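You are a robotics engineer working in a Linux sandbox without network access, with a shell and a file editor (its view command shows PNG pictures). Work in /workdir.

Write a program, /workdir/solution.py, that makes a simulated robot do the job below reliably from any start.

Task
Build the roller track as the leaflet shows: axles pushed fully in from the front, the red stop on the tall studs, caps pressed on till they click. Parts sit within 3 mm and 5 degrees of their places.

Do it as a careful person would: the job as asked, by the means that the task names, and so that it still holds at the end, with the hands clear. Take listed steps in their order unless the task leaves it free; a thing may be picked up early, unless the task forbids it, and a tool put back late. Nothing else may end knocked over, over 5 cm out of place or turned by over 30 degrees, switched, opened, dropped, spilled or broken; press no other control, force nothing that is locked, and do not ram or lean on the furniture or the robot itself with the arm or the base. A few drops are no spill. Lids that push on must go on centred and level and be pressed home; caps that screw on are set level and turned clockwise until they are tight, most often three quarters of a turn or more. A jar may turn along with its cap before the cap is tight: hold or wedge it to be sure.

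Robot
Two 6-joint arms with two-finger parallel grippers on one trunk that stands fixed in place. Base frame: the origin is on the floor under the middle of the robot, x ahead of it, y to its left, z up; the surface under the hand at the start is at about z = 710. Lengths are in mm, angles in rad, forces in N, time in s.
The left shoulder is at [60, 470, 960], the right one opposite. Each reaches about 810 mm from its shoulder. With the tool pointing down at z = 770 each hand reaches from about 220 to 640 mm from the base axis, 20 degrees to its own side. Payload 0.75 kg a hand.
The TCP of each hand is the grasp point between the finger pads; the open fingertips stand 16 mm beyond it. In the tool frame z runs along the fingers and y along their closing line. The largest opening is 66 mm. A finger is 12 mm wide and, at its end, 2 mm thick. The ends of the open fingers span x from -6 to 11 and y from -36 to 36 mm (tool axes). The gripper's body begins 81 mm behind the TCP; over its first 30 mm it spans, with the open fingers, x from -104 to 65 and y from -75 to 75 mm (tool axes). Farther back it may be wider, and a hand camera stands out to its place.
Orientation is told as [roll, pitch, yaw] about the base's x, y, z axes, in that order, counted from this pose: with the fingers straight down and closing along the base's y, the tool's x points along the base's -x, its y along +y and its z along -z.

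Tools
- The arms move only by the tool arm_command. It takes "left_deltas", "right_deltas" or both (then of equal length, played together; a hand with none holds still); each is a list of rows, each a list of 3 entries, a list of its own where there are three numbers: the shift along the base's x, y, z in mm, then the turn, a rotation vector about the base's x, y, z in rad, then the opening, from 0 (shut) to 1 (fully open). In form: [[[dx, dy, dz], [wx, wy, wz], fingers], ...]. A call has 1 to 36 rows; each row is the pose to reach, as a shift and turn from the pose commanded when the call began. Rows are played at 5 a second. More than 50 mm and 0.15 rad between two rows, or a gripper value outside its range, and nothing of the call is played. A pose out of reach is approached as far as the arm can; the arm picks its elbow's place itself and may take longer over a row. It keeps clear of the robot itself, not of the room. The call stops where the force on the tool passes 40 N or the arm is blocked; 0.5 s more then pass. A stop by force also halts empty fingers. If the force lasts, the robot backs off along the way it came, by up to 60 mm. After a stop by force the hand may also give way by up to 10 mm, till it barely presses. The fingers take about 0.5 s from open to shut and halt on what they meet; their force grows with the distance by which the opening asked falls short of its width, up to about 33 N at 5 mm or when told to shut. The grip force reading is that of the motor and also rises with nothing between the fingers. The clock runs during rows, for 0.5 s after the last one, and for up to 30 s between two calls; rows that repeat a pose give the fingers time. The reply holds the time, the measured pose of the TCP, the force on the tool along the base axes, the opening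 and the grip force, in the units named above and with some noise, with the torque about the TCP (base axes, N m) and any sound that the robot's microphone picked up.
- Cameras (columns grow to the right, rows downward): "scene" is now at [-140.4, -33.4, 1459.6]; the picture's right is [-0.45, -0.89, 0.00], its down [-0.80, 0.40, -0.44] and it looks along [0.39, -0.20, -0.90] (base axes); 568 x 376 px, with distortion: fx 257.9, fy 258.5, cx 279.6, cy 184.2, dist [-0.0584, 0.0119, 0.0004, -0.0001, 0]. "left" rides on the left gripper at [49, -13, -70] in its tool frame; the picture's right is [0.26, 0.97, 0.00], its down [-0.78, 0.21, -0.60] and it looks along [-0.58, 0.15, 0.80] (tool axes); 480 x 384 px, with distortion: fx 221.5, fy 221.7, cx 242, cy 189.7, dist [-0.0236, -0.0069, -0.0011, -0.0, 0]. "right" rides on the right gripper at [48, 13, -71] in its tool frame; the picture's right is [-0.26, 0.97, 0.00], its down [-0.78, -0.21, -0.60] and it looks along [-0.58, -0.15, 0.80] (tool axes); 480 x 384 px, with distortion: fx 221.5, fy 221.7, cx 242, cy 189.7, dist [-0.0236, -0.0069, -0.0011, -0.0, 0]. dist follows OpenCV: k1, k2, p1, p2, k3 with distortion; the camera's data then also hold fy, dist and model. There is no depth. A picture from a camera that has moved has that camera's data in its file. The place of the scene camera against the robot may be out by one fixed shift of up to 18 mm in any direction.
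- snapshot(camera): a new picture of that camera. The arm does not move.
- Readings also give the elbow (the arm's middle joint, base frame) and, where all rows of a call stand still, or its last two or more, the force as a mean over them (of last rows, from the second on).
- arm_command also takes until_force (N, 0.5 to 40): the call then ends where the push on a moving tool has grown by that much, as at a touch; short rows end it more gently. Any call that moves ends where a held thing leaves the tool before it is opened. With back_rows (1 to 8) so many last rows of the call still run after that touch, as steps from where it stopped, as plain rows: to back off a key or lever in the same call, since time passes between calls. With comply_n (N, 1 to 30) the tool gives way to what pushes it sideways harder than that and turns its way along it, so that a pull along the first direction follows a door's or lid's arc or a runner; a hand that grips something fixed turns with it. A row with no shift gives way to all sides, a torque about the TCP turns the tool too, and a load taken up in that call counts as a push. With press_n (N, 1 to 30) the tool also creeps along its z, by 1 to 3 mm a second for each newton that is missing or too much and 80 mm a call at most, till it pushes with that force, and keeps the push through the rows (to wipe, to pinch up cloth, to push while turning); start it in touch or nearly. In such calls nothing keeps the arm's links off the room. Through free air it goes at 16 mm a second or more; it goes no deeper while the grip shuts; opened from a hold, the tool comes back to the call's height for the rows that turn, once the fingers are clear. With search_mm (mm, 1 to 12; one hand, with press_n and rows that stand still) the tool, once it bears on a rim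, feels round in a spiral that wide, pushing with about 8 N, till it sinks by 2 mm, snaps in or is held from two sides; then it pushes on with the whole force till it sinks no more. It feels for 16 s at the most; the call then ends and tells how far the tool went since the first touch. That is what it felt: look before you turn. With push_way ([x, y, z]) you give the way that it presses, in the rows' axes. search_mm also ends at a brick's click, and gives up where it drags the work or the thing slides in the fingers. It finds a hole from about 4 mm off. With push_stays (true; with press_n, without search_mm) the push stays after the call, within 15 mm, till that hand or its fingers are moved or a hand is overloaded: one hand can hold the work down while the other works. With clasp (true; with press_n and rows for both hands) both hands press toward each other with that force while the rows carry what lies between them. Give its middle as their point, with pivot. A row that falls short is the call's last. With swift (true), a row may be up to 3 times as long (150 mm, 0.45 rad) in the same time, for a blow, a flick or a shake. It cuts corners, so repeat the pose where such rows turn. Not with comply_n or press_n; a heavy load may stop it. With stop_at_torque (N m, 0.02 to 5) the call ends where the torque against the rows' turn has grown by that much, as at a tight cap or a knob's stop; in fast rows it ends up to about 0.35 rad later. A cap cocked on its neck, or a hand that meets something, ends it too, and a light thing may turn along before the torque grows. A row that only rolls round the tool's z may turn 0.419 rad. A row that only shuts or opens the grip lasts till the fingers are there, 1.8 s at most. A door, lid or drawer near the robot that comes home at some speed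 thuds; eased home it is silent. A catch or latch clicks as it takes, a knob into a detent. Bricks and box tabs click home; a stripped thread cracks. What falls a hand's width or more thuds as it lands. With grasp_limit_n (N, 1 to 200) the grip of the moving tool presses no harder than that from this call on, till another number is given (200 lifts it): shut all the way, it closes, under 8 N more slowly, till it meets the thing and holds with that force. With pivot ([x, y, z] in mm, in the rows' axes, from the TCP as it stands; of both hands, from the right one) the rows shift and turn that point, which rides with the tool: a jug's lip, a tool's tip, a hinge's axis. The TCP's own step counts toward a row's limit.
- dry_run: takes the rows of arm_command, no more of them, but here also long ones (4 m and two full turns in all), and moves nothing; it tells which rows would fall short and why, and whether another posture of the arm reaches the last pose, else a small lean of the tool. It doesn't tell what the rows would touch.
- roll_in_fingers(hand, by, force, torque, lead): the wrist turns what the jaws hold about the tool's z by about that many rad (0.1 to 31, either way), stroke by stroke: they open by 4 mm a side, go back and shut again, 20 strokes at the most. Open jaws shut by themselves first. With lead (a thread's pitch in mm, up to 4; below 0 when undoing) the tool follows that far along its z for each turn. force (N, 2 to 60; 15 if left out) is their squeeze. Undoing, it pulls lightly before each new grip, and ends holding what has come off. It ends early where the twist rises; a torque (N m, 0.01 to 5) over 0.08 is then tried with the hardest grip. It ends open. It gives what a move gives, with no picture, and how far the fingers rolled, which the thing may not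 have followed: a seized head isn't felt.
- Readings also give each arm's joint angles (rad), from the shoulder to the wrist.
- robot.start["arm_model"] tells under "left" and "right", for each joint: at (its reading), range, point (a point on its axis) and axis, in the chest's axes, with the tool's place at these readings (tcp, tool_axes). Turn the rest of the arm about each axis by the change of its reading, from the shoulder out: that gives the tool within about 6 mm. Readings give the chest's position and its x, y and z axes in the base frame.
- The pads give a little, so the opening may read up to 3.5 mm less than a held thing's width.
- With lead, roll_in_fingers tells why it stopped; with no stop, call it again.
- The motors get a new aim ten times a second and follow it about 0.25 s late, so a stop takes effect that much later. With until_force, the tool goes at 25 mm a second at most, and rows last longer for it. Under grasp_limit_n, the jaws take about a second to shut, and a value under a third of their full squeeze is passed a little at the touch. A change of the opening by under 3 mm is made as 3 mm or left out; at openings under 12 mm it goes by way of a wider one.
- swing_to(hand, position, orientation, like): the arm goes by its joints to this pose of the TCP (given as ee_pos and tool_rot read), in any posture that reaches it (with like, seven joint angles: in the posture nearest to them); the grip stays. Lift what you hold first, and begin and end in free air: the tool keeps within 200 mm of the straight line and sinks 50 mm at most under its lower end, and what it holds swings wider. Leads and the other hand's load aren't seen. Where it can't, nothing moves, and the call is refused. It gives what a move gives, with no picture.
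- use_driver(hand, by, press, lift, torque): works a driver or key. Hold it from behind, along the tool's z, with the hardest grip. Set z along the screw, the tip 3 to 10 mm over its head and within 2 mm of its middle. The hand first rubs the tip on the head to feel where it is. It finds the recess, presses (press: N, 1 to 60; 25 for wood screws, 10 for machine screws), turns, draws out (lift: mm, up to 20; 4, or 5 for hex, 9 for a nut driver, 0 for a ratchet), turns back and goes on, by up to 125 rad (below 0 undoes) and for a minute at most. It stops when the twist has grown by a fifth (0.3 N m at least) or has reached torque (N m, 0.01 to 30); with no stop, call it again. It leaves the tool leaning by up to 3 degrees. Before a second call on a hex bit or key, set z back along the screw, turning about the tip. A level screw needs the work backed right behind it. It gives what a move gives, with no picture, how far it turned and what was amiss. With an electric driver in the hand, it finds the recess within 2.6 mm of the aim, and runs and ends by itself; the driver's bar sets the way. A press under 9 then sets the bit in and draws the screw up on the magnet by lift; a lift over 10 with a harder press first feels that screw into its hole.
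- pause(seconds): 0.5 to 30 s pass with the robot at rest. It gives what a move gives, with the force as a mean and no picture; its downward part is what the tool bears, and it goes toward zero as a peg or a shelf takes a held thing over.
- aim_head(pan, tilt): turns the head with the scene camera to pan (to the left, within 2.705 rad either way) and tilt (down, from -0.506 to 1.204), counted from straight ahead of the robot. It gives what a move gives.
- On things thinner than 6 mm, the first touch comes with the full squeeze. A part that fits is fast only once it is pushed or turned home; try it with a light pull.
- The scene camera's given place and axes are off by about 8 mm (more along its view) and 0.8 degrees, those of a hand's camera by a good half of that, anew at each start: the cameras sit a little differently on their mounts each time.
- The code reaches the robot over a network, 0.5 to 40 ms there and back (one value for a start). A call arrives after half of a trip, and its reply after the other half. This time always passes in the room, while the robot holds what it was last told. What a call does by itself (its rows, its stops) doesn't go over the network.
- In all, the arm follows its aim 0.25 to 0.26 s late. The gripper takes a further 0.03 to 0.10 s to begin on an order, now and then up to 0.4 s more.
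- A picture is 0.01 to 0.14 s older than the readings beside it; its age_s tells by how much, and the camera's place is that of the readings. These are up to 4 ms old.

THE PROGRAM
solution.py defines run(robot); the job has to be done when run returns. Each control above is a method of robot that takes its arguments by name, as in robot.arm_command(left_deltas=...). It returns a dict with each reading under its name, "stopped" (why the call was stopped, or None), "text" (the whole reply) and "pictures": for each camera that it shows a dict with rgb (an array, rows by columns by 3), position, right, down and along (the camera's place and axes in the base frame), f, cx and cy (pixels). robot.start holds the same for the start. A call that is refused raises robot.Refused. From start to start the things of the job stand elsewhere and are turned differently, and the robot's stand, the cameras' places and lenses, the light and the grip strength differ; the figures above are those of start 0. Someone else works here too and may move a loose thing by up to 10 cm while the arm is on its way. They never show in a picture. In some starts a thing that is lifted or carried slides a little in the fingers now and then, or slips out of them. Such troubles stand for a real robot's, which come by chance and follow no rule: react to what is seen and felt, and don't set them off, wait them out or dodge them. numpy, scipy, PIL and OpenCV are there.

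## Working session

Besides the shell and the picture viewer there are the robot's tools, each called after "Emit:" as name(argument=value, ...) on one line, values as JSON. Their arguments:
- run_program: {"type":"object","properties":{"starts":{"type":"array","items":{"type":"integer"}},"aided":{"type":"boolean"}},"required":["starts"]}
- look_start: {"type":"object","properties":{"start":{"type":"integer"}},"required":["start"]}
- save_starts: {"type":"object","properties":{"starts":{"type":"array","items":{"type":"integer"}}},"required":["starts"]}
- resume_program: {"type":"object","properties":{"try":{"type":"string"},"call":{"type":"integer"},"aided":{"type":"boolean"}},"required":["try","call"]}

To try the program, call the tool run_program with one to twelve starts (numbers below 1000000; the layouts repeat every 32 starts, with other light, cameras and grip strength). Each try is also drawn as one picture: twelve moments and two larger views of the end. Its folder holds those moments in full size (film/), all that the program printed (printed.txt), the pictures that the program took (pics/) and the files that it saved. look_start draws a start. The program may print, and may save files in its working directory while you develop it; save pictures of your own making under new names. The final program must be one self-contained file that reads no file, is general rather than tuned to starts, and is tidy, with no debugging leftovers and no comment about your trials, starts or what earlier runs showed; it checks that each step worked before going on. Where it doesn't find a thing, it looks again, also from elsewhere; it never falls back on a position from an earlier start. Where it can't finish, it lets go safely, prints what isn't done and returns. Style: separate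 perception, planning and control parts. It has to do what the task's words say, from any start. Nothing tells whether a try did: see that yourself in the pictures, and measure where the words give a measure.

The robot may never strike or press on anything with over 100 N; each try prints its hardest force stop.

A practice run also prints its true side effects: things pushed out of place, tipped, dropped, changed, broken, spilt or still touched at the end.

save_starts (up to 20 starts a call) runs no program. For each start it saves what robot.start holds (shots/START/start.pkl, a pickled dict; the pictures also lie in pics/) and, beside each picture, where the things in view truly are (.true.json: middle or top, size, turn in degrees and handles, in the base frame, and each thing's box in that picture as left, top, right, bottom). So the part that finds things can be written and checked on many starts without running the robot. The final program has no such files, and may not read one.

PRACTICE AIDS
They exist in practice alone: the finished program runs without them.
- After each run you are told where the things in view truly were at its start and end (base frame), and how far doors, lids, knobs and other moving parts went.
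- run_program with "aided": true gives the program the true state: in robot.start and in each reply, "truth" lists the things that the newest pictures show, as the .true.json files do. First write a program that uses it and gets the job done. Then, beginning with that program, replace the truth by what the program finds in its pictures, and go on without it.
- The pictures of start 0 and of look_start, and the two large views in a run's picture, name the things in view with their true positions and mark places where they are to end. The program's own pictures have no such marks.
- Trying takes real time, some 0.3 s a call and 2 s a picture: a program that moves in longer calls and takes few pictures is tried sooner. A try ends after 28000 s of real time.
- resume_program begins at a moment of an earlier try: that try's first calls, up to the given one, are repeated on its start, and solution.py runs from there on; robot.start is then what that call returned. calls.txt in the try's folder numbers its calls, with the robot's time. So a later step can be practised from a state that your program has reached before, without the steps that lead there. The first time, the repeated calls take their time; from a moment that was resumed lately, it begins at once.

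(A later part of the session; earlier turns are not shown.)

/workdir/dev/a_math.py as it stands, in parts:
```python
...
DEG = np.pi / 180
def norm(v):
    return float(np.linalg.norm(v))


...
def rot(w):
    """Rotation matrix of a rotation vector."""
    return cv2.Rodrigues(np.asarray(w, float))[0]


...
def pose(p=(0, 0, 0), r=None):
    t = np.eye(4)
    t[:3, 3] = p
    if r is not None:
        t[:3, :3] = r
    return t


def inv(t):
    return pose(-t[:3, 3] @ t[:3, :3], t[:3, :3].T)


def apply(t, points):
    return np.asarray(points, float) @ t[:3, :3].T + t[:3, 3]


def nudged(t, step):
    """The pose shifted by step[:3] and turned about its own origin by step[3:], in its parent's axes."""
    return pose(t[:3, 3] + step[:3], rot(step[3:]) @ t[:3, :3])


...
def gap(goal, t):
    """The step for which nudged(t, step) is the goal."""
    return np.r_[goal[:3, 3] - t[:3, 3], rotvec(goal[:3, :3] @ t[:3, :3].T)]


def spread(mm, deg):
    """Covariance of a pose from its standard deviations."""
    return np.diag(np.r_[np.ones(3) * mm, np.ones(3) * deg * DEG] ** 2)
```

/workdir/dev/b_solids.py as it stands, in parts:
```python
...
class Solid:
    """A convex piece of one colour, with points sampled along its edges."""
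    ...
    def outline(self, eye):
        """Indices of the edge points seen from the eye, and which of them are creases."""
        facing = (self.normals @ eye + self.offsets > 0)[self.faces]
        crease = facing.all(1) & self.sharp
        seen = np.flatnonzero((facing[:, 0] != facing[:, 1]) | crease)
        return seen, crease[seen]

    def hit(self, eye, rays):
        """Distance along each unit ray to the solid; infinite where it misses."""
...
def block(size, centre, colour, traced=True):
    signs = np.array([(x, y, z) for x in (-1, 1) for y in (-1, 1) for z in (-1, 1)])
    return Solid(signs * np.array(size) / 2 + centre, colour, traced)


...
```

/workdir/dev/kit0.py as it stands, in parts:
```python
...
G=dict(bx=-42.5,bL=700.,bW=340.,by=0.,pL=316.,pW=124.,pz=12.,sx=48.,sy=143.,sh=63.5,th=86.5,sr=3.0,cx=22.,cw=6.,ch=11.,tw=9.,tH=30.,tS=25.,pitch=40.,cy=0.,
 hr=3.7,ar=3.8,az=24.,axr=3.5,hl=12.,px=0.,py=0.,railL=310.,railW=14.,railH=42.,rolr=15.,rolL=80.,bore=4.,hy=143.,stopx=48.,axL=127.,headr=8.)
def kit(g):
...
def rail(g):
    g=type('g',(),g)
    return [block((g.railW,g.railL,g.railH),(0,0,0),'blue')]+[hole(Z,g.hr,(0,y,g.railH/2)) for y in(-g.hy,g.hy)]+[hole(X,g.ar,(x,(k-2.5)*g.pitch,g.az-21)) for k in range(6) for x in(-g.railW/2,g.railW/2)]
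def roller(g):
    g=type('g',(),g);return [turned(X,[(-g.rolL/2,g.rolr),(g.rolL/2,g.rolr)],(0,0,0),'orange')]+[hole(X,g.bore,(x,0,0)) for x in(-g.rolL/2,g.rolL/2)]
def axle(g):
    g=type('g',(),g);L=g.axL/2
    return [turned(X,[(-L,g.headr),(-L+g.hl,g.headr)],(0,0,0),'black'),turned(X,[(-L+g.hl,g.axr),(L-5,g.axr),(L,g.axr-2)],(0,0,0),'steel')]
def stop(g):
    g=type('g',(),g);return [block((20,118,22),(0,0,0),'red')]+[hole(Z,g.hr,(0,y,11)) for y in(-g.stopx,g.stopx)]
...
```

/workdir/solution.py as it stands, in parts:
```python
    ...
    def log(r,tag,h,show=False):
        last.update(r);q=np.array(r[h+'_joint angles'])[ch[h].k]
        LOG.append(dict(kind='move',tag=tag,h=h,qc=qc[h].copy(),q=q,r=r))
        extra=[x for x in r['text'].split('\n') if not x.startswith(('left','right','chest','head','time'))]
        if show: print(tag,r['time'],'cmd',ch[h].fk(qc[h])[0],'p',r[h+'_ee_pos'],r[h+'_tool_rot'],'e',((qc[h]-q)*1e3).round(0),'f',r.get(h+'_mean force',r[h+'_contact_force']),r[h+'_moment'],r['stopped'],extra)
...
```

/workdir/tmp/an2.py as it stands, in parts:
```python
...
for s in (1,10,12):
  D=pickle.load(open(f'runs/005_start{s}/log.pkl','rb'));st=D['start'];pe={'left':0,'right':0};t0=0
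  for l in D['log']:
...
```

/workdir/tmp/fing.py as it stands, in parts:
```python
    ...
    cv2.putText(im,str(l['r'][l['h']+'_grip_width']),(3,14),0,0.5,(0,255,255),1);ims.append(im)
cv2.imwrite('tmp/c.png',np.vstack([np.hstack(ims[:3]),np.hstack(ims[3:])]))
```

```bash
cd /workdir; cat > dev/c_fit.py <<'E'
from b_solids import *

BOARD_RGB = np.array([160.0, 150.0, 125.0])
# Each colour as mean and spread of (log red/green, log blue/green, log brightness), with the board as BOARD_RGB.
COLOURS = {
    "board": ((0.06, -0.17, 4.85), (0.05, 0.07, 0.45)),
    "plate": ((-0.12, 0.15, 4.25), (0.08, 0.10, 0.40)),
    "black": ((0.0, 0.03, 3.4), (0.15, 0.15, 0.45)),
    "hole": ((0.0, 0.1, 3.3), (0.6, 0.6, 0.55)),
    "steel": ((0.0, 0.0, 4.7), (0.15, 0.18, 0.55)),
    "blue": ((-0.45, 0.55, 4.4), (0.25, 0.22, 0.55)),
    "orange": ((0.6, -0.9, 4.7), (0.15, 0.35, 0.45)),
    "red": ((1.15, 0.0, 4.3), (0.35, 0.2, 0.45)),
    "yellow": ((0.15, -1.3, 4.7), (0.1, 0.45, 0.45)),
}
NAMES = list(COLOURS)
MEANS, SPREADS = (np.array([COLOURS[name][k] for name in NAMES], np.float32) for k in (0, 1))
GAMMA = 1.0
CHROMA = 2.0


def likeness(rgb, colour):
    """From 0 to 1, how well pixels suit a colour, given by its index."""
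    logs = np.log(np.maximum(rgb, 0) + 8)
    features = np.stack([logs[..., 0] - logs[..., 1], logs[..., 2] - logs[..., 1], np.log(rgb.mean(-1) + 8)], -1)
    return 1 / (1 + ((((features - MEANS[colour]) / SPREADS[colour]) ** 2).sum(-1) / 9) ** 3)


class Frame:
    """A rigid thing. Its pose in its parent is known to within cov; with no cov it is taken as exact."""

    def __init__(self, local, cov=None, parent=None, solids=()):
        self.local, self.cov, self.parent, self.solids = local, cov, parent, solids

    @property
    def world(self):
        return self.local if self.parent is None else self.parent.world @ self.local

    @property
    def lineage(self):
        return [self] + (self.parent.lineage if self.parent else [])


class Picture:
    """One picture with its lens, taken from a frame with x to the right, y down and z along the view."""

    def __init__(self, data, frame, own=()):
        self.frame, self.own = frame, list(own)
        self.focal = np.array([data["f"], data.get("fy", data["f"])])
        self.centre = np.array([data["cx"], data["cy"]])
        self.dist = np.array(data.get("dist", np.zeros(5)), float)
        self.raw = np.asarray(data["rgb"], np.float32)
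        self.rgb = self.raw
        self.size = np.array(self.raw.shape[1::-1])

    def _bent(self, xy):
        k1, k2, p1, p2, k3 = self.dist
        x, y = xy[:, 0], xy[:, 1]
        r2 = np.minimum(x * x + y * y, 3.0)
        radial = 1 + r2 * (k1 + r2 * (k2 + r2 * k3))
        return np.c_[x * radial + 2 * p1 * x * y + p2 * (r2 + 2 * x * x),
                     y * radial + 2 * p2 * x * y + p1 * (r2 + 2 * y * y)]

    def project(self, points):
        """Pixels of world points; those behind the camera land far outside."""
        local = apply(inv(self.frame.world), points)
        pixels = self._bent(local[:, :2] / np.maximum(local[:, 2:], 1e-3)) * self.focal + self.centre
        return np.where(local[:, 2:] > 5, pixels, -1e4)

    def rays(self, pixels):
        """Unit rays through pixels, in world axes."""
        bent = (np.asarray(pixels, float) - self.centre) / self.focal
        xy = bent.copy()
        for _ in range(6):
            xy += bent - self._bent(xy)
        rays = np.c_[xy, np.ones(len(xy))] @ self.frame.world[:3, :3].T
        return rays / np.linalg.norm(rays, axis=1, keepdims=True)

    def inside(self, pixels, margin=3):
        return ((pixels >= margin) & (pixels <= self.size - 1 - margin)).all(-1)

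    def sample(self, pixels, image=None):
        maps = np.atleast_2d(pixels[..., 0]).astype(np.float32), np.atleast_2d(pixels[..., 1]).astype(np.float32)
        values = cv2.remap(self.rgb if image is None else image, *maps, cv2.INTER_LINEAR, None, cv2.BORDER_REPLICATE)
        return values if pixels.ndim > 2 else values[0]

    def cast(self, pixels, bodies):
        """For each pixel: distance, body index and colour index of what the model shows there (-1: nothing)."""
        rays, eye = self.rays(pixels), self.frame.world[:3, 3]
        depth, owner, colour = np.full(len(rays), np.inf), np.full(len(rays), -1), np.full(len(rays), -1)
        for k, body in enumerate(bodies):
            to_body = inv(body.world)
            local_eye, local_rays = apply(to_body, eye), rays @ to_body[:3, :3].T
            for solid in body.solids:
                distance = solid.hit(local_eye, local_rays)
                nearer = distance < depth
                depth[nearer], owner[nearer], colour[nearer] = distance[nearer], k, NAMES.index(solid.colour)
        return depth, owner, colour

    def grid(self, step):
        return np.mgrid[step // 2:self.size[0]:step, step // 2:self.size[1]:step].reshape(2, -1).T.astype(float)

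    def balance(self, bodies, gain=None):
        """Scales the colours so that the lit board looks like BOARD_RGB; returns the gain."""
        pixels = self.grid(8)
        seen = self.sample(pixels, self.raw)[self.cast(pixels, self.own + bodies)[2] == NAMES.index("board")]
        ratio = np.log((seen[:, 0] + 8) / (seen[:, 2] + 8))
        seen = seen[(np.abs(ratio - 0.25) < 0.4) & (seen.min(1) > 35) & (seen.max(1) < 254)]
        if len(seen) > 30:
            brightness = seen.mean(1)
            gain = BOARD_RGB / (np.median(seen / brightness[:, None], axis=0) * np.percentile(brightness, 70))
        if gain is not None:
            self.rgb = self.raw * gain.astype(np.float32)
        return gain


class Edges:
    """Points on the model's outlines in one picture, matched to the colour edges near them."""

    def __init__(self, picture, bodies, traced, window):
        self.picture, self.bodies = picture, picture.own + bodies
        self._predict(traced)
        if len(self.owner):
            self._match(window)

    def _predict(self, traced):
        picture, eye = self.picture, self.picture.frame.world[:3, 3]
        rows = [np.zeros((0, 15))]
        for k, body in enumerate(self.bodies):
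            if traced is not None and body not in traced:
                continue
            t = body.world
            local_eye = apply(inv(t), eye)
            for solid in (solid for solid in body.solids if solid.traced):
                seen, crease = solid.outline(local_eye)
                points = solid.points[seen]
                tags = np.tile([k, NAMES.index(solid.colour)], (len(seen), 1))
                rows.append(np.c_[points, apply(t, points), solid.tangents[seen] @ t[:3, :3].T,
                                  solid.outward[seen] @ t[:3, :3].T, tags, crease])
        rows = np.vstack(rows)
        pixels = picture.project(rows[:, 3:6])
        cells = (pixels // 3) @ [1, 1000] + 1e6 * (rows[:, 12] * 16 + rows[:, 13])
        keep = np.unique(cells, return_index=True)[1]
        keep = keep[picture.inside(pixels[keep], 4)]
        rows, pixels = rows[keep], pixels[keep]
        along = picture.project(rows[:, 3:6] + 0.2 * rows[:, 6:9]) - pixels
        normal = along[:, ::-1] * [1, -1] / np.maximum(np.linalg.norm(along, axis=1, keepdims=True), 1e-9)
        out = picture.project(rows[:, 3:6] + 0.2 * rows[:, 9:12]) - pixels
        normal *= np.where((normal * out).sum(1, keepdims=True) < 0, -1, 1)
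        probes = np.vstack([pixels - 0.3 * normal, pixels - 1.8 * normal, pixels + 0.3 * normal, pixels + 1.8 * normal])
        depth, owner, colour = (v.reshape(4, -1) for v in picture.cast(probes, self.bodies))
        distance, crease = np.linalg.norm(rows[:, 3:6] - eye, axis=1), rows[:, 14] > 0
        good = (owner[0] == rows[:, 12]) & (colour[0] == rows[:, 13]) & (colour[1] == colour[0])
        good &= (colour[2] == colour[3]) & (depth[0] > distance - 8) & (depth[2] > distance - 8)
        good &= np.where(crease, (colour[2] == colour[0]) & np.isin(colour[0], [NAMES.index("blue"), NAMES.index("red")]),
                         colour[2] != colour[0])
        self.local, self.owner, self.crease = rows[good, :3], owner[0, good], crease[good]
        self.pixels, self.normal = pixels[good], normal[good]
        self.inner, self.outer = colour[0, good], colour[2, good]
        self.found, self.quality = self.pixels, np.zeros(len(self.owner))

    def _match(self, window):
        steps = np.arange(-2 * window - 5, 2 * window + 6) / 2
        line = self.pixels[:, None] + steps[None, :, None] * self.normal[:, None]
        side = (self.normal[:, ::-1] * [0.8, -0.8])[:, None]
        profile = sum(self.picture.sample(line + k * side) for k in (-1, 0, 1)) / 3
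        inner, outer = profile[:, 1:-9], profile[:, 9:-1]
        suits = likeness(inner, self.inner[:, None])
        unknown = np.where(self.outer[:, None] < 0, 1 - likeness(outer, self.inner[:, None]), 0)
        suits = suits * np.where(self.outer[:, None] < 0, unknown, likeness(outer, self.outer[:, None]))
        profile = 128 * (profile / 128) ** GAMMA
        slope = (profile[:, 6:-2] + profile[:, 5:-3] - profile[:, 3:-5] - profile[:, 2:-6]) / 3
        grey = slope.mean(-1, keepdims=True)
        slope = np.sqrt(grey[..., 0] ** 2 + CHROMA ** 2 * ((slope - grey) ** 2).mean(-1))
        before, here, after = slope[:, :-2], slope[:, 1:-1], slope[:, 2:]
        strength = np.clip((here - 2.5) / 8, 0, 1) * ((here >= before) & (here > after)) * suits
        steps = steps[5:-5]
        score = strength * here ** 0.3 * np.exp(-0.5 * (steps / window) ** 2) * self.picture.inside(line[:, 5:-5], 2)
        at = np.arange(len(score)), score.argmax(1)
        peak = 0.25 * (after[at] - before[at]) / np.maximum(2 * here[at] - before[at] - after[at], 1e-6)
        self.found = self.pixels + (steps[at[1]] + np.clip(peak, -0.25, 0.25))[:, None] * self.normal
        self.quality = np.where(strength[at] > 0.2, strength[at], 0)

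    def linearised(self, columns, size):
        """Residuals in pixels and their derivatives by the steps of the free frames."""
        points = np.zeros((len(self.owner), 3))
        for k in np.unique(self.owner):
            points[self.owner == k] = apply(self.bodies[k].world, self.local[self.owner == k])
        residual = ((self.picture.project(points) - self.found) * self.normal).sum(1)
        camera = self.picture.frame.world
        local = apply(inv(camera), points)
        slope = self.normal * self.picture.focal / local[:, 2:]
        slope = np.c_[slope, -(slope * local[:, :2]).sum(1) / local[:, 2]] @ camera[:3, :3].T
        jacobian = np.zeros((len(points), size))
        viewers = self.picture.frame.lineage
        for frame, column in columns.items():
            sign = np.array([frame in body.lineage for body in self.bodies], float)[self.owner] - (frame in viewers)
            if sign.any():
                axes = frame.parent.world[:3, :3] if frame.parent else np.eye(3)
                lever = np.cross(points - frame.world[:3, 3], slope)
                jacobian[:, column:column + 6] = np.c_[slope @ axes, lever @ axes] * sign[:, None]
        return residual, jacobian


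class Fit:
    """Moves the free frames until the model's outlines lie on the edges of the pictures."""

    def __init__(self, pictures, bodies, free, traced=None, windows=(8, 4, 2, 2)):
        self.columns = {frame: 6 * k for k, frame in enumerate(free)}
        self.size = 6 * len(free)
        priors = {frame: (frame.local, np.linalg.inv(frame.cov)) for frame in free}
        for window in windows:
            self.edges = [Edges(picture, bodies, traced, window) for picture in pictures]
            self.edges = [edges for edges in self.edges if len(edges.owner)]
            for scale in (window / 2, window / 4, window / 5):
                self._step(priors, scale)
        self.cov = np.linalg.inv(self.information)

    def _step(self, priors, scale):
        self.information, pull = np.zeros((self.size, self.size)), np.zeros(self.size)
        for frame, (mean, weight) in priors.items():
            at = slice(self.columns[frame], self.columns[frame] + 6)
            self.information[at, at] = weight
            pull[at] = weight @ gap(mean, frame.local)
        for edges in self.edges:
            edges.residual, jacobian = edges.linearised(self.columns, self.size)
            weight = edges.quality / (1 + (edges.residual / scale) ** 2) / (0.5 + scale) ** 2
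            self.information += jacobian.T @ (jacobian * weight[:, None])
            pull -= jacobian.T @ (weight * edges.residual)
        step = np.linalg.solve(self.information, pull)
        for frame, column in self.columns.items():
            frame.local = nudged(frame.local, step[column:column + 6])

    def cov_of(self, frame):
        at = slice(self.columns[frame], self.columns[frame] + 6)
        return self.cov[at, at]

    def support(self, body=None):
        """How many outline points of a body (or of all) were expected, and the share that was found."""
        expected = found = 0
        for edges in self.edges:
            mine = np.array([body is None or b is body for b in edges.bodies])[edges.owner] & ~edges.crease
            expected += mine.sum()
            found += (mine & (edges.quality > 0) & (np.abs(edges.residual) < 1)).sum()
        return int(expected), found / max(expected, 1)
E
cat > dev/viz.py <<'E'
from c_fit import *
def draw(edges,k=2,rot=True,text=''):
    im=np.clip(edges.picture.rgb,0,255)[:,:,::-1];im=(255*(im/255.)**0.75).astype('u1');im=cv2.resize(im,None,fx=k,fy=k,interpolation=cv2.INTER_CUBIC)
    res=getattr(edges,'residual',np.zeros(len(edges.owner)))
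    pts=np.zeros((len(edges.owner),3))
    for j in np.unique(edges.owner): pts[edges.owner==j]=apply(edges.bodies[j].world,edges.local[edges.owner==j])
    px=edges.picture.project(pts) if len(pts) else []
    for p,q,r in zip(px,edges.quality,res):
        c=(0,0,255) if q==0 else (0,255,0) if abs(r)<0.5 else (0,255,255) if abs(r)<1 else (255,0,255)
        x,y=((p+.5)*k-.5).round().astype(int)
        if 0<=y<im.shape[0] and 0<=x<im.shape[1]: im[y:y+(2 if k>1.4 else 1),x:x+(2 if k>1.4 else 1)]=c
    if rot and im.shape[1]==int(round(480*k)): im=im[::-1,::-1].copy()
    cv2.putText(im,text,(3,14),0,0.5,(0,255,255),1)
    return im
def montage(ims,cols,path):
    H=max(i.shape[0] for i in ims);W=max(i.shape[1] for i in ims)
    ims=[np.pad(i,((0,H-i.shape[0]),(0,W-i.shape[1]),(0,0))) for i in ims]
    while len(ims)%cols: ims.append(np.zeros_like(ims[0]))
    cv2.imwrite(path,np.vstack([np.hstack(ims[i:i+cols]) for i in range(0,len(ims),cols)]))
E
cat > dev/calib0.py <<'E'
import pickle,sys,time
sys.path.insert(0,'/workdir/dev')
from viz import *
import kit0,kin0
from kit0 import G
np.set_printoptions(precision=2,suppress=True,linewidth=200)
G.update(tx=4.7,t0=0.6,tz=16.,kx=20.,ky=0.,kz=-36.,kox=17.,koy=23.,koz=-36.,fbx=12.,fby=20.,fx0=0.)
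def finger(g,s):
    g=type('g',(),g);m=np.array([1,s,1])
    return [Solid(m*np.array([(g.fx0+g.tx,0,g.tz),(g.fx0-g.tx,0,g.tz),(g.fx0+g.tx,g.t0,g.tz),(g.fx0-g.tx,g.t0,g.tz),(g.kx,g.ky,g.kz),(g.kox,g.koy,g.koz),(-g.fbx,g.ky,-36),(-g.fbx,g.fby,-36)]),'black'),
      Solid(m*np.array([(x,y,z) for y in(-.5,26) for x,z in((21,-34),(31,-44),(33,-55),(25,-66),(-16,-66),(-14,-34))]),'black',False),block((42,27,30),(0,s*13,-75),'black',False)]
def campose(p): return pose(p['position'],Rotation.from_matrix(np.array([p['right'],p['down'],p['along']]).T).as_matrix())
def toolpose(r,h): return pose(r[h+'_ee_pos'],kin0.rpy(*r[h+'_tool_rot']))
def things(off,g=G,start=None):
    o=np.array(off,float);F=lambda p,s,n:(lambda f:(setattr(f,'kind',n),f)[1])(Frame(pose(o+p),solids=s))
    B=[F((468,-255,722),kit0.kit(g),'kit')];r=kit0.rail(g);ro=kit0.roller(g);ax=kit0.axle(g)
    B+=[F((x,-255,743),r,'rail') for x in(308,356)]+[F((571,-255,733),kit0.stop(g),'stop')]
    B+=[F((x,y,737),ro,'roller') for x in(338.6,450.6) for y in(-55,3,61)]+[F((x,y,734),ax,'axle') for x in(354,506) for y in(-470,-520,-570)]
    return B
def coarse(pic,B,span=9,step=1.5):
    px=pic.grid(12)*1.3-pic.size*0.15;d,o,c=pic.cast(px,B);ok=c>=0
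    if ok.sum()<20: return
    rays=pic.rays(px[ok]);c=c[ok];loc=rays@pic.frame.world[:3,:3]
    small=cv2.GaussianBlur(pic.rgb,(0,0),1.5)[::2,::2]
    maps=np.stack([cv2.GaussianBlur(likeness(small,k),(0,0),2) for k in range(len(NAMES))],-1)
    gm=np.mgrid[0:pic.size[0]:8,0:pic.size[1]:8];fm=(pic.cast(gm.reshape(2,-1).T.astype(float),pic.own)[1]>=0).reshape(gm.shape[1:]).T
    fm=cv2.resize(cv2.dilate(fm.astype('u1'),np.ones((3,3))),small.shape[1::-1],interpolation=cv2.INTER_NEAREST)>0
    maps=maps-0.5;maps[fm]=0
    w=np.where(c==0,0.4,1);best=(-1e9,None);a=np.arange(-span,span+.1,step)*DEG
    for rz in a[::2]:
        for rx in a:
            for ry in a:
                R=rot(np.array([rx,ry,rz]));l=loc@R;u=((pic._bent(l[:,:2]/l[:,2:])*pic.focal+pic.centre)/2).astype(int)
                i=(u[:,0]>=0)&(u[:,1]>=0)&(u[:,0]<maps.shape[1])&(u[:,1]<maps.shape[0])
                s=(maps[u[i,1],u[i,0],c[i]]*w[i]).sum()
                if s>best[0]: best=(s,R)
    return best[1]
def load(run):
    D=pickle.load(open(run+'/log.pkl','rb'));return D,[l for l in D['log'] if l['kind']=='pic' and l['h']!='scene']
def setup(l,mount,g=G):
    h=l['h'];T=toolpose(l['r'],h);tool=Frame(T,spread(25,5));w=l['r'][h+'_grip_width']
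    own=[Frame(pose((0,s*w/2,0)),parent=tool,solids=finger(g,s)) for s in(1,-1)]
    for f,s in zip(own,(1,-1)): f.kind='f+' if s>0 else 'f-'
    cam=Frame(inv(T)@campose(l['pic']) if mount is None else mount,spread(5,0.6),parent=tool)
    return tool,cam,Picture(l['pic'],cam,own)
if __name__=='__main__':
    D,P=load('runs/005_start5');B=things(D['off']);ims=[]
    for l in [P[i] for i in (0,3,7,9,12,40)]:
        tool,cam,pic=setup(l,None);t=time.time();pic.balance(B)
        f=Fit([pic],B,[cam],traced=pic.own,windows=(25,12,6,3,2));print(gap(cam.local,inv(tool.local)@campose(l['pic'])),f.support())
        R=coarse(pic,B);tool.local=cam.world@pose(r=R)@inv(cam.local);print(pic.balance(B));t1=time.time()
        f=Fit([pic],B,[tool],windows=(14,10,6,4,2,2));e=gap(tool.local,toolpose(l['r'],l['h']));print(e[:3],e[3:]/DEG,f.support(),t1-t,time.time()-t1)
        ims.append(draw(f.edges[0],1.6))
    montage(ims[:4],2,'tmp/m1.png')
E
python3 dev/calib0.py
```

```text
[-3.18  0.21  2.95 -0.02 -0.02 -0.02] (121, np.float64(0.9008264462809917))
[1.01 1.05 1.08]
[-2.58  4.41  7.72] [-0.41  2.02 -3.04] (1153, np.float64(0.5186470078057241)) 0.16720342636108398 0.18481087684631348
[-3.47  2.94  1.13 -0.   -0.01 -0.  ] (38, np.float64(0.8157894736842105))
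[1.01 1.04 1.06]
[3.46 2.29 5.23] [ 1.64  3.87 -1.78] (428, np.float64(0.7242990654205608)) 0.15768074989318848 0.15035748481750488
[-2.59 -0.01  3.08 -0.02 -0.02 -0.02] (115, np.float64(0.8260869565217391))
[1.06 1.1  1.13]
[-5.17  4.07 -1.35] [-3.04 -0.55 -1.49] (1592, np.float64(0.5458542713567839)) 0.18317556381225586 0.25665831565856934
[-3.97  1.79  1.83 -0.01 -0.01  0.  ] (110, np.float64(0.39090909090909093))
[1.07 1.11 1.13]
[-6.29  7.54 -4.52] [ 0.77 -1.05 -0.86] (1339, np.float64(0.5265123226288275)) 0.1604022979736328 0.22999358177185059
[-3.78  3.52 -0.61 -0.   -0.   -0.  ] (10, np.float64(0.4))
[1.36 1.41 1.47]
[-8.76 10.23 -1.73] [ 2.5   0.07 -0.2 ] (1068, np.float64(0.6853932584269663)) 0.16324567794799805 0.2460188865661621
[-3.8  -1.03  0.85 -0.01 -0.   -0.  ] (63, np.float64(0.6825396825396826))
[1.   1.02 1.03]
[-2.45 -0.25  2.79] [-1.94 -0.95  0.36] (674, np.float64(0.6112759643916914)) 0.15217161178588867 0.18646931648254395
```

View /workdir/tmp/m1.png

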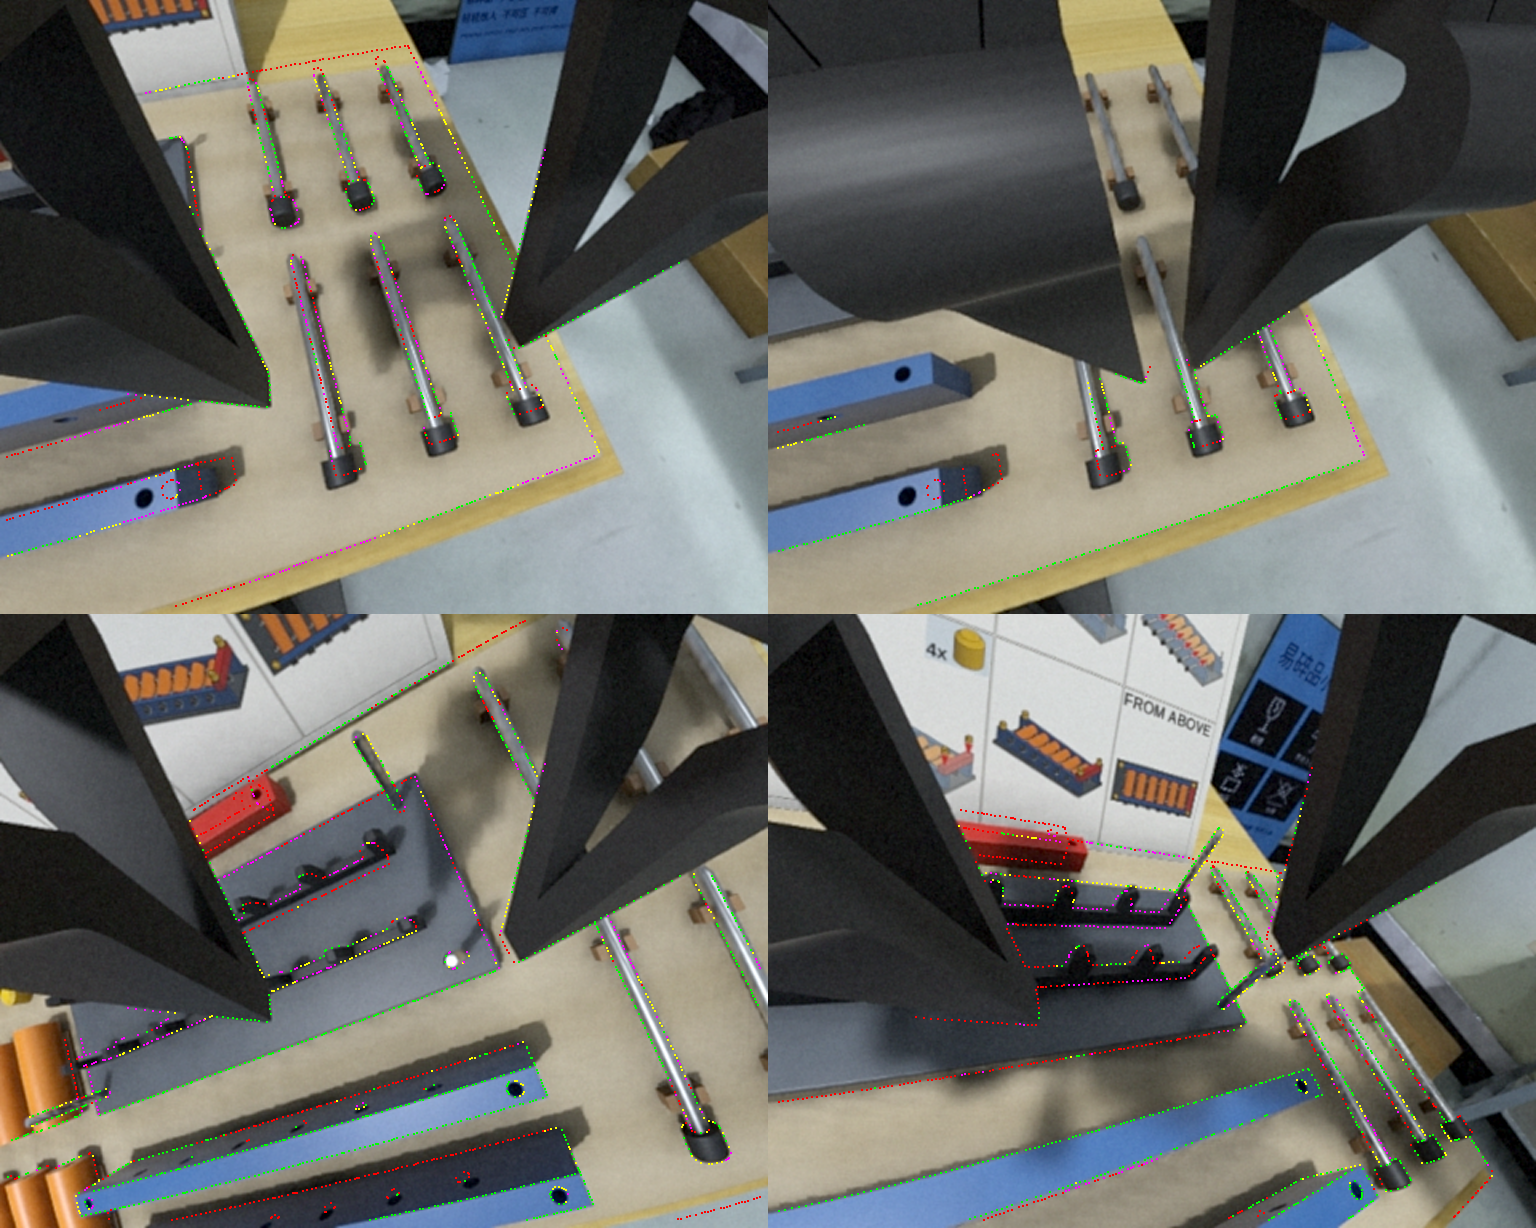

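```bash
cd /workdir; cat > dev/ba.py <<'E'
from calib0 import *
import json,c_fit
from scipy.spatial import cKDTree
def shapes(g): return dict(kit=kit0.kit(g),rail=kit0.rail(g),stop=kit0.stop(g),roller=kit0.roller(g),axle=kit0.axle(g),cap=kit0.cap(g),**{'f+':finger(g,1),'f-':finger(g,-1)})
def derivs(g,keys):
    S=shapes(g);P=[shapes({**g,k:g[k]+0.01}) for k in keys];out={}
    for n,sol in S.items():
        pts=[];D=[]
        for j,s in enumerate(sol):
            d=s.corners[None]-s.points[:,None];al=(d*s.tangents[:,None]).sum(-1);on=np.linalg.norm(d-al[...,None]*s.tangents[:,None],axis=-1)<1e-4
            a=np.where(on,al,np.inf).argmin(1);b=np.where(on,al,-np.inf).argmax(1);i=np.arange(len(a));w=(-al[i,a]/(al[i,b]-al[i,a]))[:,None,None]
            dc=np.stack([(p[n][j].corners-s.corners)/0.01 for p in P],-1)
            pts.append(s.points);D.append(dc[a]*(1-w)+dc[b]*w)
        out[n]=(cKDTree(np.vstack(pts)),np.vstack(D))
    return S,out
def init(runs):
    data=[]
    for run in runs:
        D,P=load(run);s=int(run.split('start')[1]);B=things(D['off'])
        for t in D['start']['truth']:
            if t['name']=='red end stop': B[3].local=pose(t['centre'],rot(Z*(t['yaw']+90)*DEG))
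        for b in B[1:]: b.cov=spread(np.array([2,2,.3 if b.kind=='axle' else .01]),np.array([.01,.01,1]))
        mounts={}
        for h in('right','left'):
            Ph=[l for l in P if l['h']==h];m=None
            for l in [l for l in Ph if l['r'][h+'_grip_width']>60][:1]:
                tool,cam,pic=setup(l,None);pic.balance(B,np.ones(3));cam.cov=spread(5,0.3);Fit([pic],B,[cam],traced=pic.own,windows=(25,12,6,3,2));m=cam.local
                nominal=inv(tool.local)@campose(l['pic'])
            items=[];gain=np.ones(3)
            for l in Ph:
                tool,cam,pic=setup(l,m);gain=pic.balance(B,gain);R=coarse(pic,B)
                if R is None: continue
                tool.local=cam.world@pose(r=R)@inv(cam.local);gain=pic.balance(B,gain)
                f=Fit([pic],B,[tool],windows=(14,10,6,4,2,2));n,sh=f.support(B[0])
                if n>100 and f.support()[1]>0.42: items.append(dict(l=l,tool=tool.local,gain=gain))
            print(run,h,len(items),'of',len(Ph))
            data.append(dict(run=run,h=h,B=B,mount=m,nominal=nominal,items=items,start=D['start']))
    return data
def build(d,it,g,S):
    tool=Frame(it['tool']);w=it['l']['r'][d['h']+'_grip_width']
    own=[Frame(pose((0,s*w/2,0)),parent=tool,solids=S['f+' if s>0 else 'f-']) for s in(1,-1)]
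    own[0].kind,own[1].kind='f+','f-'
    cam=Frame(d['mount'],parent=tool);pic=Picture(it['l']['pic'],cam,own);pic.rgb=pic.raw*it['gain'].astype('f4');return tool,cam,pic
def ba(data,g,keys,window,scale,g0,verbose=True):
    S,DV=derivs(g,keys);K=len(keys);col={};n=K
    for d in data:
        for b in d['B']:
            b.solids=S[b.kind]
            if b.cov is not None and id(b) not in col: col[id(b)]=n;n+=6;b.prior=getattr(b,'prior',b.local)
        col[id(d)]=n;n+=6
        for it in d['items']: col[id(it)]=n;n+=6
    H=np.zeros((n,n));v=np.zeros(n);H[:K,:K]+=np.eye(K)/4;v[:K]+=np.array([g0[k]-g[k] for k in keys])/4;stats={}
    def prior(c,cov,e): W=np.linalg.inv(cov);H[c:c+6,c:c+6]+=W;v[c:c+6]+=W@e
    for b in {id(b):b for d in data for b in d['B'] if b.cov is not None}.values(): prior(col[id(b)],b.cov,gap(b.prior,b.local))
    for d in data:
        prior(col[id(d)],spread(3,0.3),gap(d['nominal'],d['mount']))
        for it in d['items']:
            tool,cam,pic=build(d,it,g,S);e=Edges(pic,d['B'],None,window);fr=[tool,cam]+[b for b in d['B'] if b.cov is not None]
            r,J=e.linearised({f:6*i for i,f in enumerate(fr)},6*len(fr));e.residual=r
            Js=np.zeros((len(r),K))
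            for k in np.unique(e.owner):
                b=e.bodies[k];m=e.owner==k;tree,D=DV[b.kind];D=D[tree.query(e.local[m])[1]]
                pw=apply(b.world,e.local[m]);p0=pic.project(pw)
                gr=np.stack([((pic.project(pw+0.01*b.world[:3,a])-p0)*e.normal[m]).sum(1)/0.01 for a in range(3)],1)
                Js[m]=np.einsum('na,nak->nk',gr,D)
            J=np.c_[Js,J];idx=np.r_[np.arange(K),np.concatenate([col[id(x)]+np.arange(6) for x in [it,d]+fr[2:]])]
            w=e.quality/(1+(r/scale)**2)/(0.5+scale)**2*np.where(e.inner==NAMES.index('board'),0.3,1)
            H[np.ix_(idx,idx)]+=J.T@(J*w[:,None]);v[idx]-=J.T@(w*r);prior(col[id(it)],spread(30,8),np.zeros(6))
            it['share']=((e.quality>0)&(np.abs(r)<1)).mean();it['info']=(J[:,K:K+6].T@(J[:,K:K+6]*w[:,None]))
            kinds=np.array([b.kind[0] if b.kind[0]=='f' else '' for b in e.bodies])[e.owner]
            for kk,a,b_,q,x in zip(kinds,e.inner,e.outer,e.quality,r): stats.setdefault((kk+NAMES[a],NAMES[b_] if b_>=0 else '-'),[]).append(x if q>0 else np.nan)
    x=np.linalg.solve(H,v);sd=np.sqrt(np.diag(np.linalg.inv(H))[:K])
    for i,k in enumerate(keys): g[k]=float(g[k]+x[i])
    for b in {id(b):b for d in data for b in d['B'] if b.cov is not None}.values(): b.local=nudged(b.local,x[col[id(b)]:][:6])
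    for d in data:
        d['mount']=nudged(d['mount'],x[col[id(d)]:][:6])
        for it in d['items']: it['tool']=nudged(it['tool'],x[col[id(it)]:][:6])
    sh=np.array([it['share'] for d in data for it in d['items']]);print('share',np.percentile(sh,[0,10,50,90]))
    if verbose:
        print(' '.join(f'{k}={g[k]:.2f}' +('?' if s>0.3 else '') for k,s in zip(keys,sd)))
        for k,r in sorted(stats.items()):
            r=np.array(r);ok=r[np.isfinite(r)]
            if len(r)>800 and len(ok): print(k,len(r),'found %.2f med %.2f mad %.2f'%(len(ok)/len(r),np.median(ok),1.48*np.median(np.abs(ok-np.median(ok)))))
KEYS='bx bL bW by pL pW pz sx sy sh th sr cx cw ch tw tH tS pitch cy hr ar az axr hl bore hy stopx tx t0 kx ky kz kox koy fbx'.split()
if __name__=='__main__':
    data=init([f'runs/005_start{s}' for s in(1,5,10,12)]);g=dict(G)
    for w,s in((8,3),(8,2),(6,1.5),(4,1),(3,.7)): ba(data,g,KEYS,w,s,G,w==3)
    pickle.dump((data,g),open('tmp/ba.pkl','wb'))
E
time python3 dev/ba.py
```

```text
runs/005_start1 right 30 of 35
runs/005_start1 left 24 of 25
runs/005_start5 right 31 of 35
runs/005_start5 left 21 of 25
runs/005_start10 right 31 of 35
runs/005_start10 left 23 of 25
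runs/005_start12 right 30 of 35
runs/005_start12 left 15 of 25
share [0.38 0.43 0.52 0.62]
share [0.34 0.5  0.62 0.7 ]
share [0.35 0.58 0.69 0.77]
share [0.39 0.65 0.75 0.82]
share [0.53 0.68 0.78 0.84]
bx=-42.69 bL=699.63 bW=323.78 by=-0.00 pL=318.94 pW=123.73 pz=12.02 sx=48.05 sy=143.26 sh=64.21 th=86.42 sr=2.75 cx=24.04 cw=5.69 ch=13.77 tw=10.12 tH=35.09 tS=30.48 pitch=42.04 cy=-0.14 hr=3.32 ar=4.01 az=30.25 axr=2.72 hl=12.18 bore=4.24 hy=143.12 stopx=48.02 tx=4.93 t0=1.78 kx=19.50? ky=5.05 kz=-33.56? kox=15.40 koy=24.54 fbx=23.31
('black', 'board') 7785 found 0.94 med 0.09 mad 0.54
('black', 'plate') 36169 found 0.89 med 0.02 mad 0.22
('blue', '-') 1143 found 0.99 med -0.01 mad 0.24
('blue', 'blue') 17381 found 0.98 med -0.09 mad 0.14
('blue', 'board') 37735 found 0.73 med -0.01 mad 0.16
('board', '-') 22348 found 0.94 med 0.01 mad 0.51
('fblack', '-') 7830 found 0.73 med 0.03 mad 0.14
('fblack', 'blue') 1010 found 0.90 med -0.01 mad 0.15
('fblack', 'board') 5303 found 0.91 med 0.01 mad 0.14
('fblack', 'plate') 2081 found 0.89 med -0.07 mad 0.14
('hole', 'blue') 6939 found 0.93 med -0.02 mad 0.36
('orange', '-') 2353 found 0.98 med -0.03 mad 0.20
('orange', 'board') 23667 found 0.60 med 0.02 mad 0.20
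('plate', 'board') 24040 found 0.85 med 0.08 mad 0.45
('red', '-') 2766 found 0.99 med 0.28 mad 0.18
('red', 'board') 3493 found 0.94 med 0.39 mad 0.21
('red', 'red') 2870 found 0.98 med 0.01 mad 0.36
('steel', '-') 2021 found 0.46 med -0.12 mad 0.32
('steel', 'board') 30127 found 0.96 med 0.07 mad 0.92
('steel', 'plate') 4759 found 0.94 med -0.07 mad 0.54
real	2m27.282s
user	3m8.494s
sys	0m1.234s
```

```bash
cd /workdir; cat > dev/cols.py <<'E'
from ba import *
data,g=pickle.load(open('tmp/ba.pkl','rb'));S=shapes(g)
F={};ims=[]
for d in data:
    for b in d['B']: b.solids=S[b.kind]
    for i,it in enumerate(d['items']):
        tool,cam,pic=build(d,it,g,S)
        if i%2==0:
            px=pic.grid(5);cs=[pic.cast(px+o,pic.own+d['B'])[2] for o in((0,0),(1.5,1.5),(-1.5,1.5),(1.5,-1.5),(-1.5,-1.5))];ok=np.all([c==cs[0] for c in cs],0)&(cs[0]>=0)
            rgb=pic.sample(px);l=np.log(rgb+8);f=np.c_[l[:,0]-l[:,1],l[:,2]-l[:,1],np.log(rgb.mean(1)+8)]
            for k in np.unique(cs[0][ok]): F.setdefault(k,[]).append(f[ok&(cs[0]==k)][::5 if k in(0,2) else 1])
    print(d['run'],d['h'],'mount',gap(d['mount'],d['nominal'])*[1,1,1,57,57,57],'gain',np.percentile([it['gain'] for it in d['items']],[10,90],axis=0).ravel())
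W=380;tiles=[]
for k in sorted(F):
    f=np.vstack(F[k]);print(NAMES[k],len(f),np.percentile(f,[2,16,50,84,98],axis=0).T.round(2).tolist())
    t=[]
    for a,b,ra,rb in((0,1,(-1.6,1.9),(-2.3,1.2)),(2,1 if NAMES[k]!='red' else 0,(2,5.6),(-1.8,1.8))):
        h=np.histogram2d(f[:,b],f[:,a],bins=190,range=[rb,ra])[0];h=(np.log1p(h)/np.log1p(h.max())*255).astype('u1')[::-1].copy();t.append(h)
    t=np.vstack(t);cv2.putText(t,NAMES[k],(2,14),0,0.5,255);tiles.append(np.pad(t,1,constant_values=128))
cv2.imwrite('tmp/c.png',np.hstack(tiles))
print([ (b.kind,(b.local[:3,3]-data[0]['B'][0].local[:3,3]).round(1).tolist()) for b in data[0]['B']])
for d,i in((data[2],0),(data[2],8),(data[7],5),(data[5],7)):
    tool,cam,pic=build(d,d['items'][i],g,S);e=Edges(pic,d['B'],None,3);e.residual,_=e.linearised({},0);ims.append(draw(e,1.6))
montage(ims,2,'tmp/m1.png')
E
python3 dev/cols.py
```

```text
runs/005_start1 right mount [-5.89  0.57  6.41  0.28  0.14  0.32] gain [1.01 1.01 1.04 1.13 1.13 1.17]
runs/005_start1 left mount [-6.3   5.16  5.87  0.29 -0.02 -0.38] gain [1.04 1.08 1.15 1.19 1.23 1.32]
runs/005_start5 right mount [-5.59  3.82  4.73  0.32  0.08 -0.11] gain [0.97 1.   1.02 1.11 1.15 1.19]
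runs/005_start5 left mount [-6.07 -0.72  2.68 -0.09 -0.21 -0.52] gain [0.97 0.99 0.99 1.12 1.15 1.18]
runs/005_start10 right mount [-7.35 -2.26  4.03  0.06 -0.56  0.36] gain [0.77 0.79 0.78 0.85 0.88 0.87]
runs/005_start10 left mount [-1.95 -1.68 -1.7   0.07 -0.12  0.03] gain [0.93 0.95 0.93 1.01 1.04 1.03]
runs/005_start12 right mount [ 2.99  3.13  3.07 -0.16  0.15  0.02] gain [1.01 1.02 1.06 1.14 1.16 1.21]
runs/005_start12 left mount [-6.76 -1.34 -4.99  0.08 -0.02 -0.45] gain [1.1  1.11 1.18 1.26 1.28 1.37]
board 24068 [[0.02, 0.05, 0.06, 0.08, 0.2], [-0.33, -0.2, -0.18, -0.15, -0.12], [3.32, 4.24, 4.95, 5.07, 5.16]]
plate 45045 [[-0.16, -0.12, -0.1, -0.07, -0.01], [-0.02, 0.08, 0.11, 0.13, 0.16], [3.07, 3.73, 4.4, 4.6, 4.83]]
black 60904 [[-0.16, -0.08, -0.02, 0.06, 0.21], [-0.52, -0.13, -0.0, 0.06, 0.15], [2.52, 2.86, 3.37, 4.43, 5.32]]
hole 131 [[-0.64, -0.47, -0.2, -0.0, 0.72], [-0.05, 0.28, 0.51, 0.71, 0.9], [2.18, 2.36, 2.64, 3.2, 3.92]]
steel 1618 [[-0.14, -0.07, -0.04, 0.01, 0.21], [-0.22, -0.03, 0.04, 0.07, 0.21], [3.52, 4.22, 4.65, 5.11, 5.49]]
blue 33593 [[-0.64, -0.52, -0.28, -0.1, -0.0], [0.03, 0.21, 0.38, 0.53, 0.59], [3.06, 3.63, 4.2, 4.81, 5.05]]
orange 15616 [[0.32, 0.48, 0.57, 0.68, 0.81], [-1.5, -1.3, -1.04, -0.73, -0.34], [3.67, 4.12, 4.67, 4.98, 5.21]]
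red 2629 [[0.81, 1.09, 1.24, 1.36, 1.49], [-0.34, -0.26, -0.15, -0.09, -0.04], [3.29, 3.78, 4.14, 4.58, 4.67]]
[('kit', [0.0, 0.0, 0.0]), ('rail', [-160.0, -0.3, 21.0]), ('rail', [-112.0, -0.2, 21.0]), ('stop', [103.0, -0.3, 11.0]), ('roller', [-130.0, 199.9, 15.0]), ('roller', [-130.0, 258.1, 15.0]), ('roller', [-130.0, 316.4, 15.0]), ('roller', [-17.8, 199.8, 15.0]), ('roller', [-17.7, 258.1, 15.0]), ('roller', [-17.8, 316.7, 15.0]), ('axle', [-114.0, -215.3, 12.8]), ('axle', [-114.0, -265.4, 12.7]), ('axle', [-114.1, -315.7, 12.3]), ('axle', [38.0, -214.7, 12.7]), ('axle', [38.0, -265.0, 12.6]), ('axle', [38.1, -315.4, 12.5])]
```

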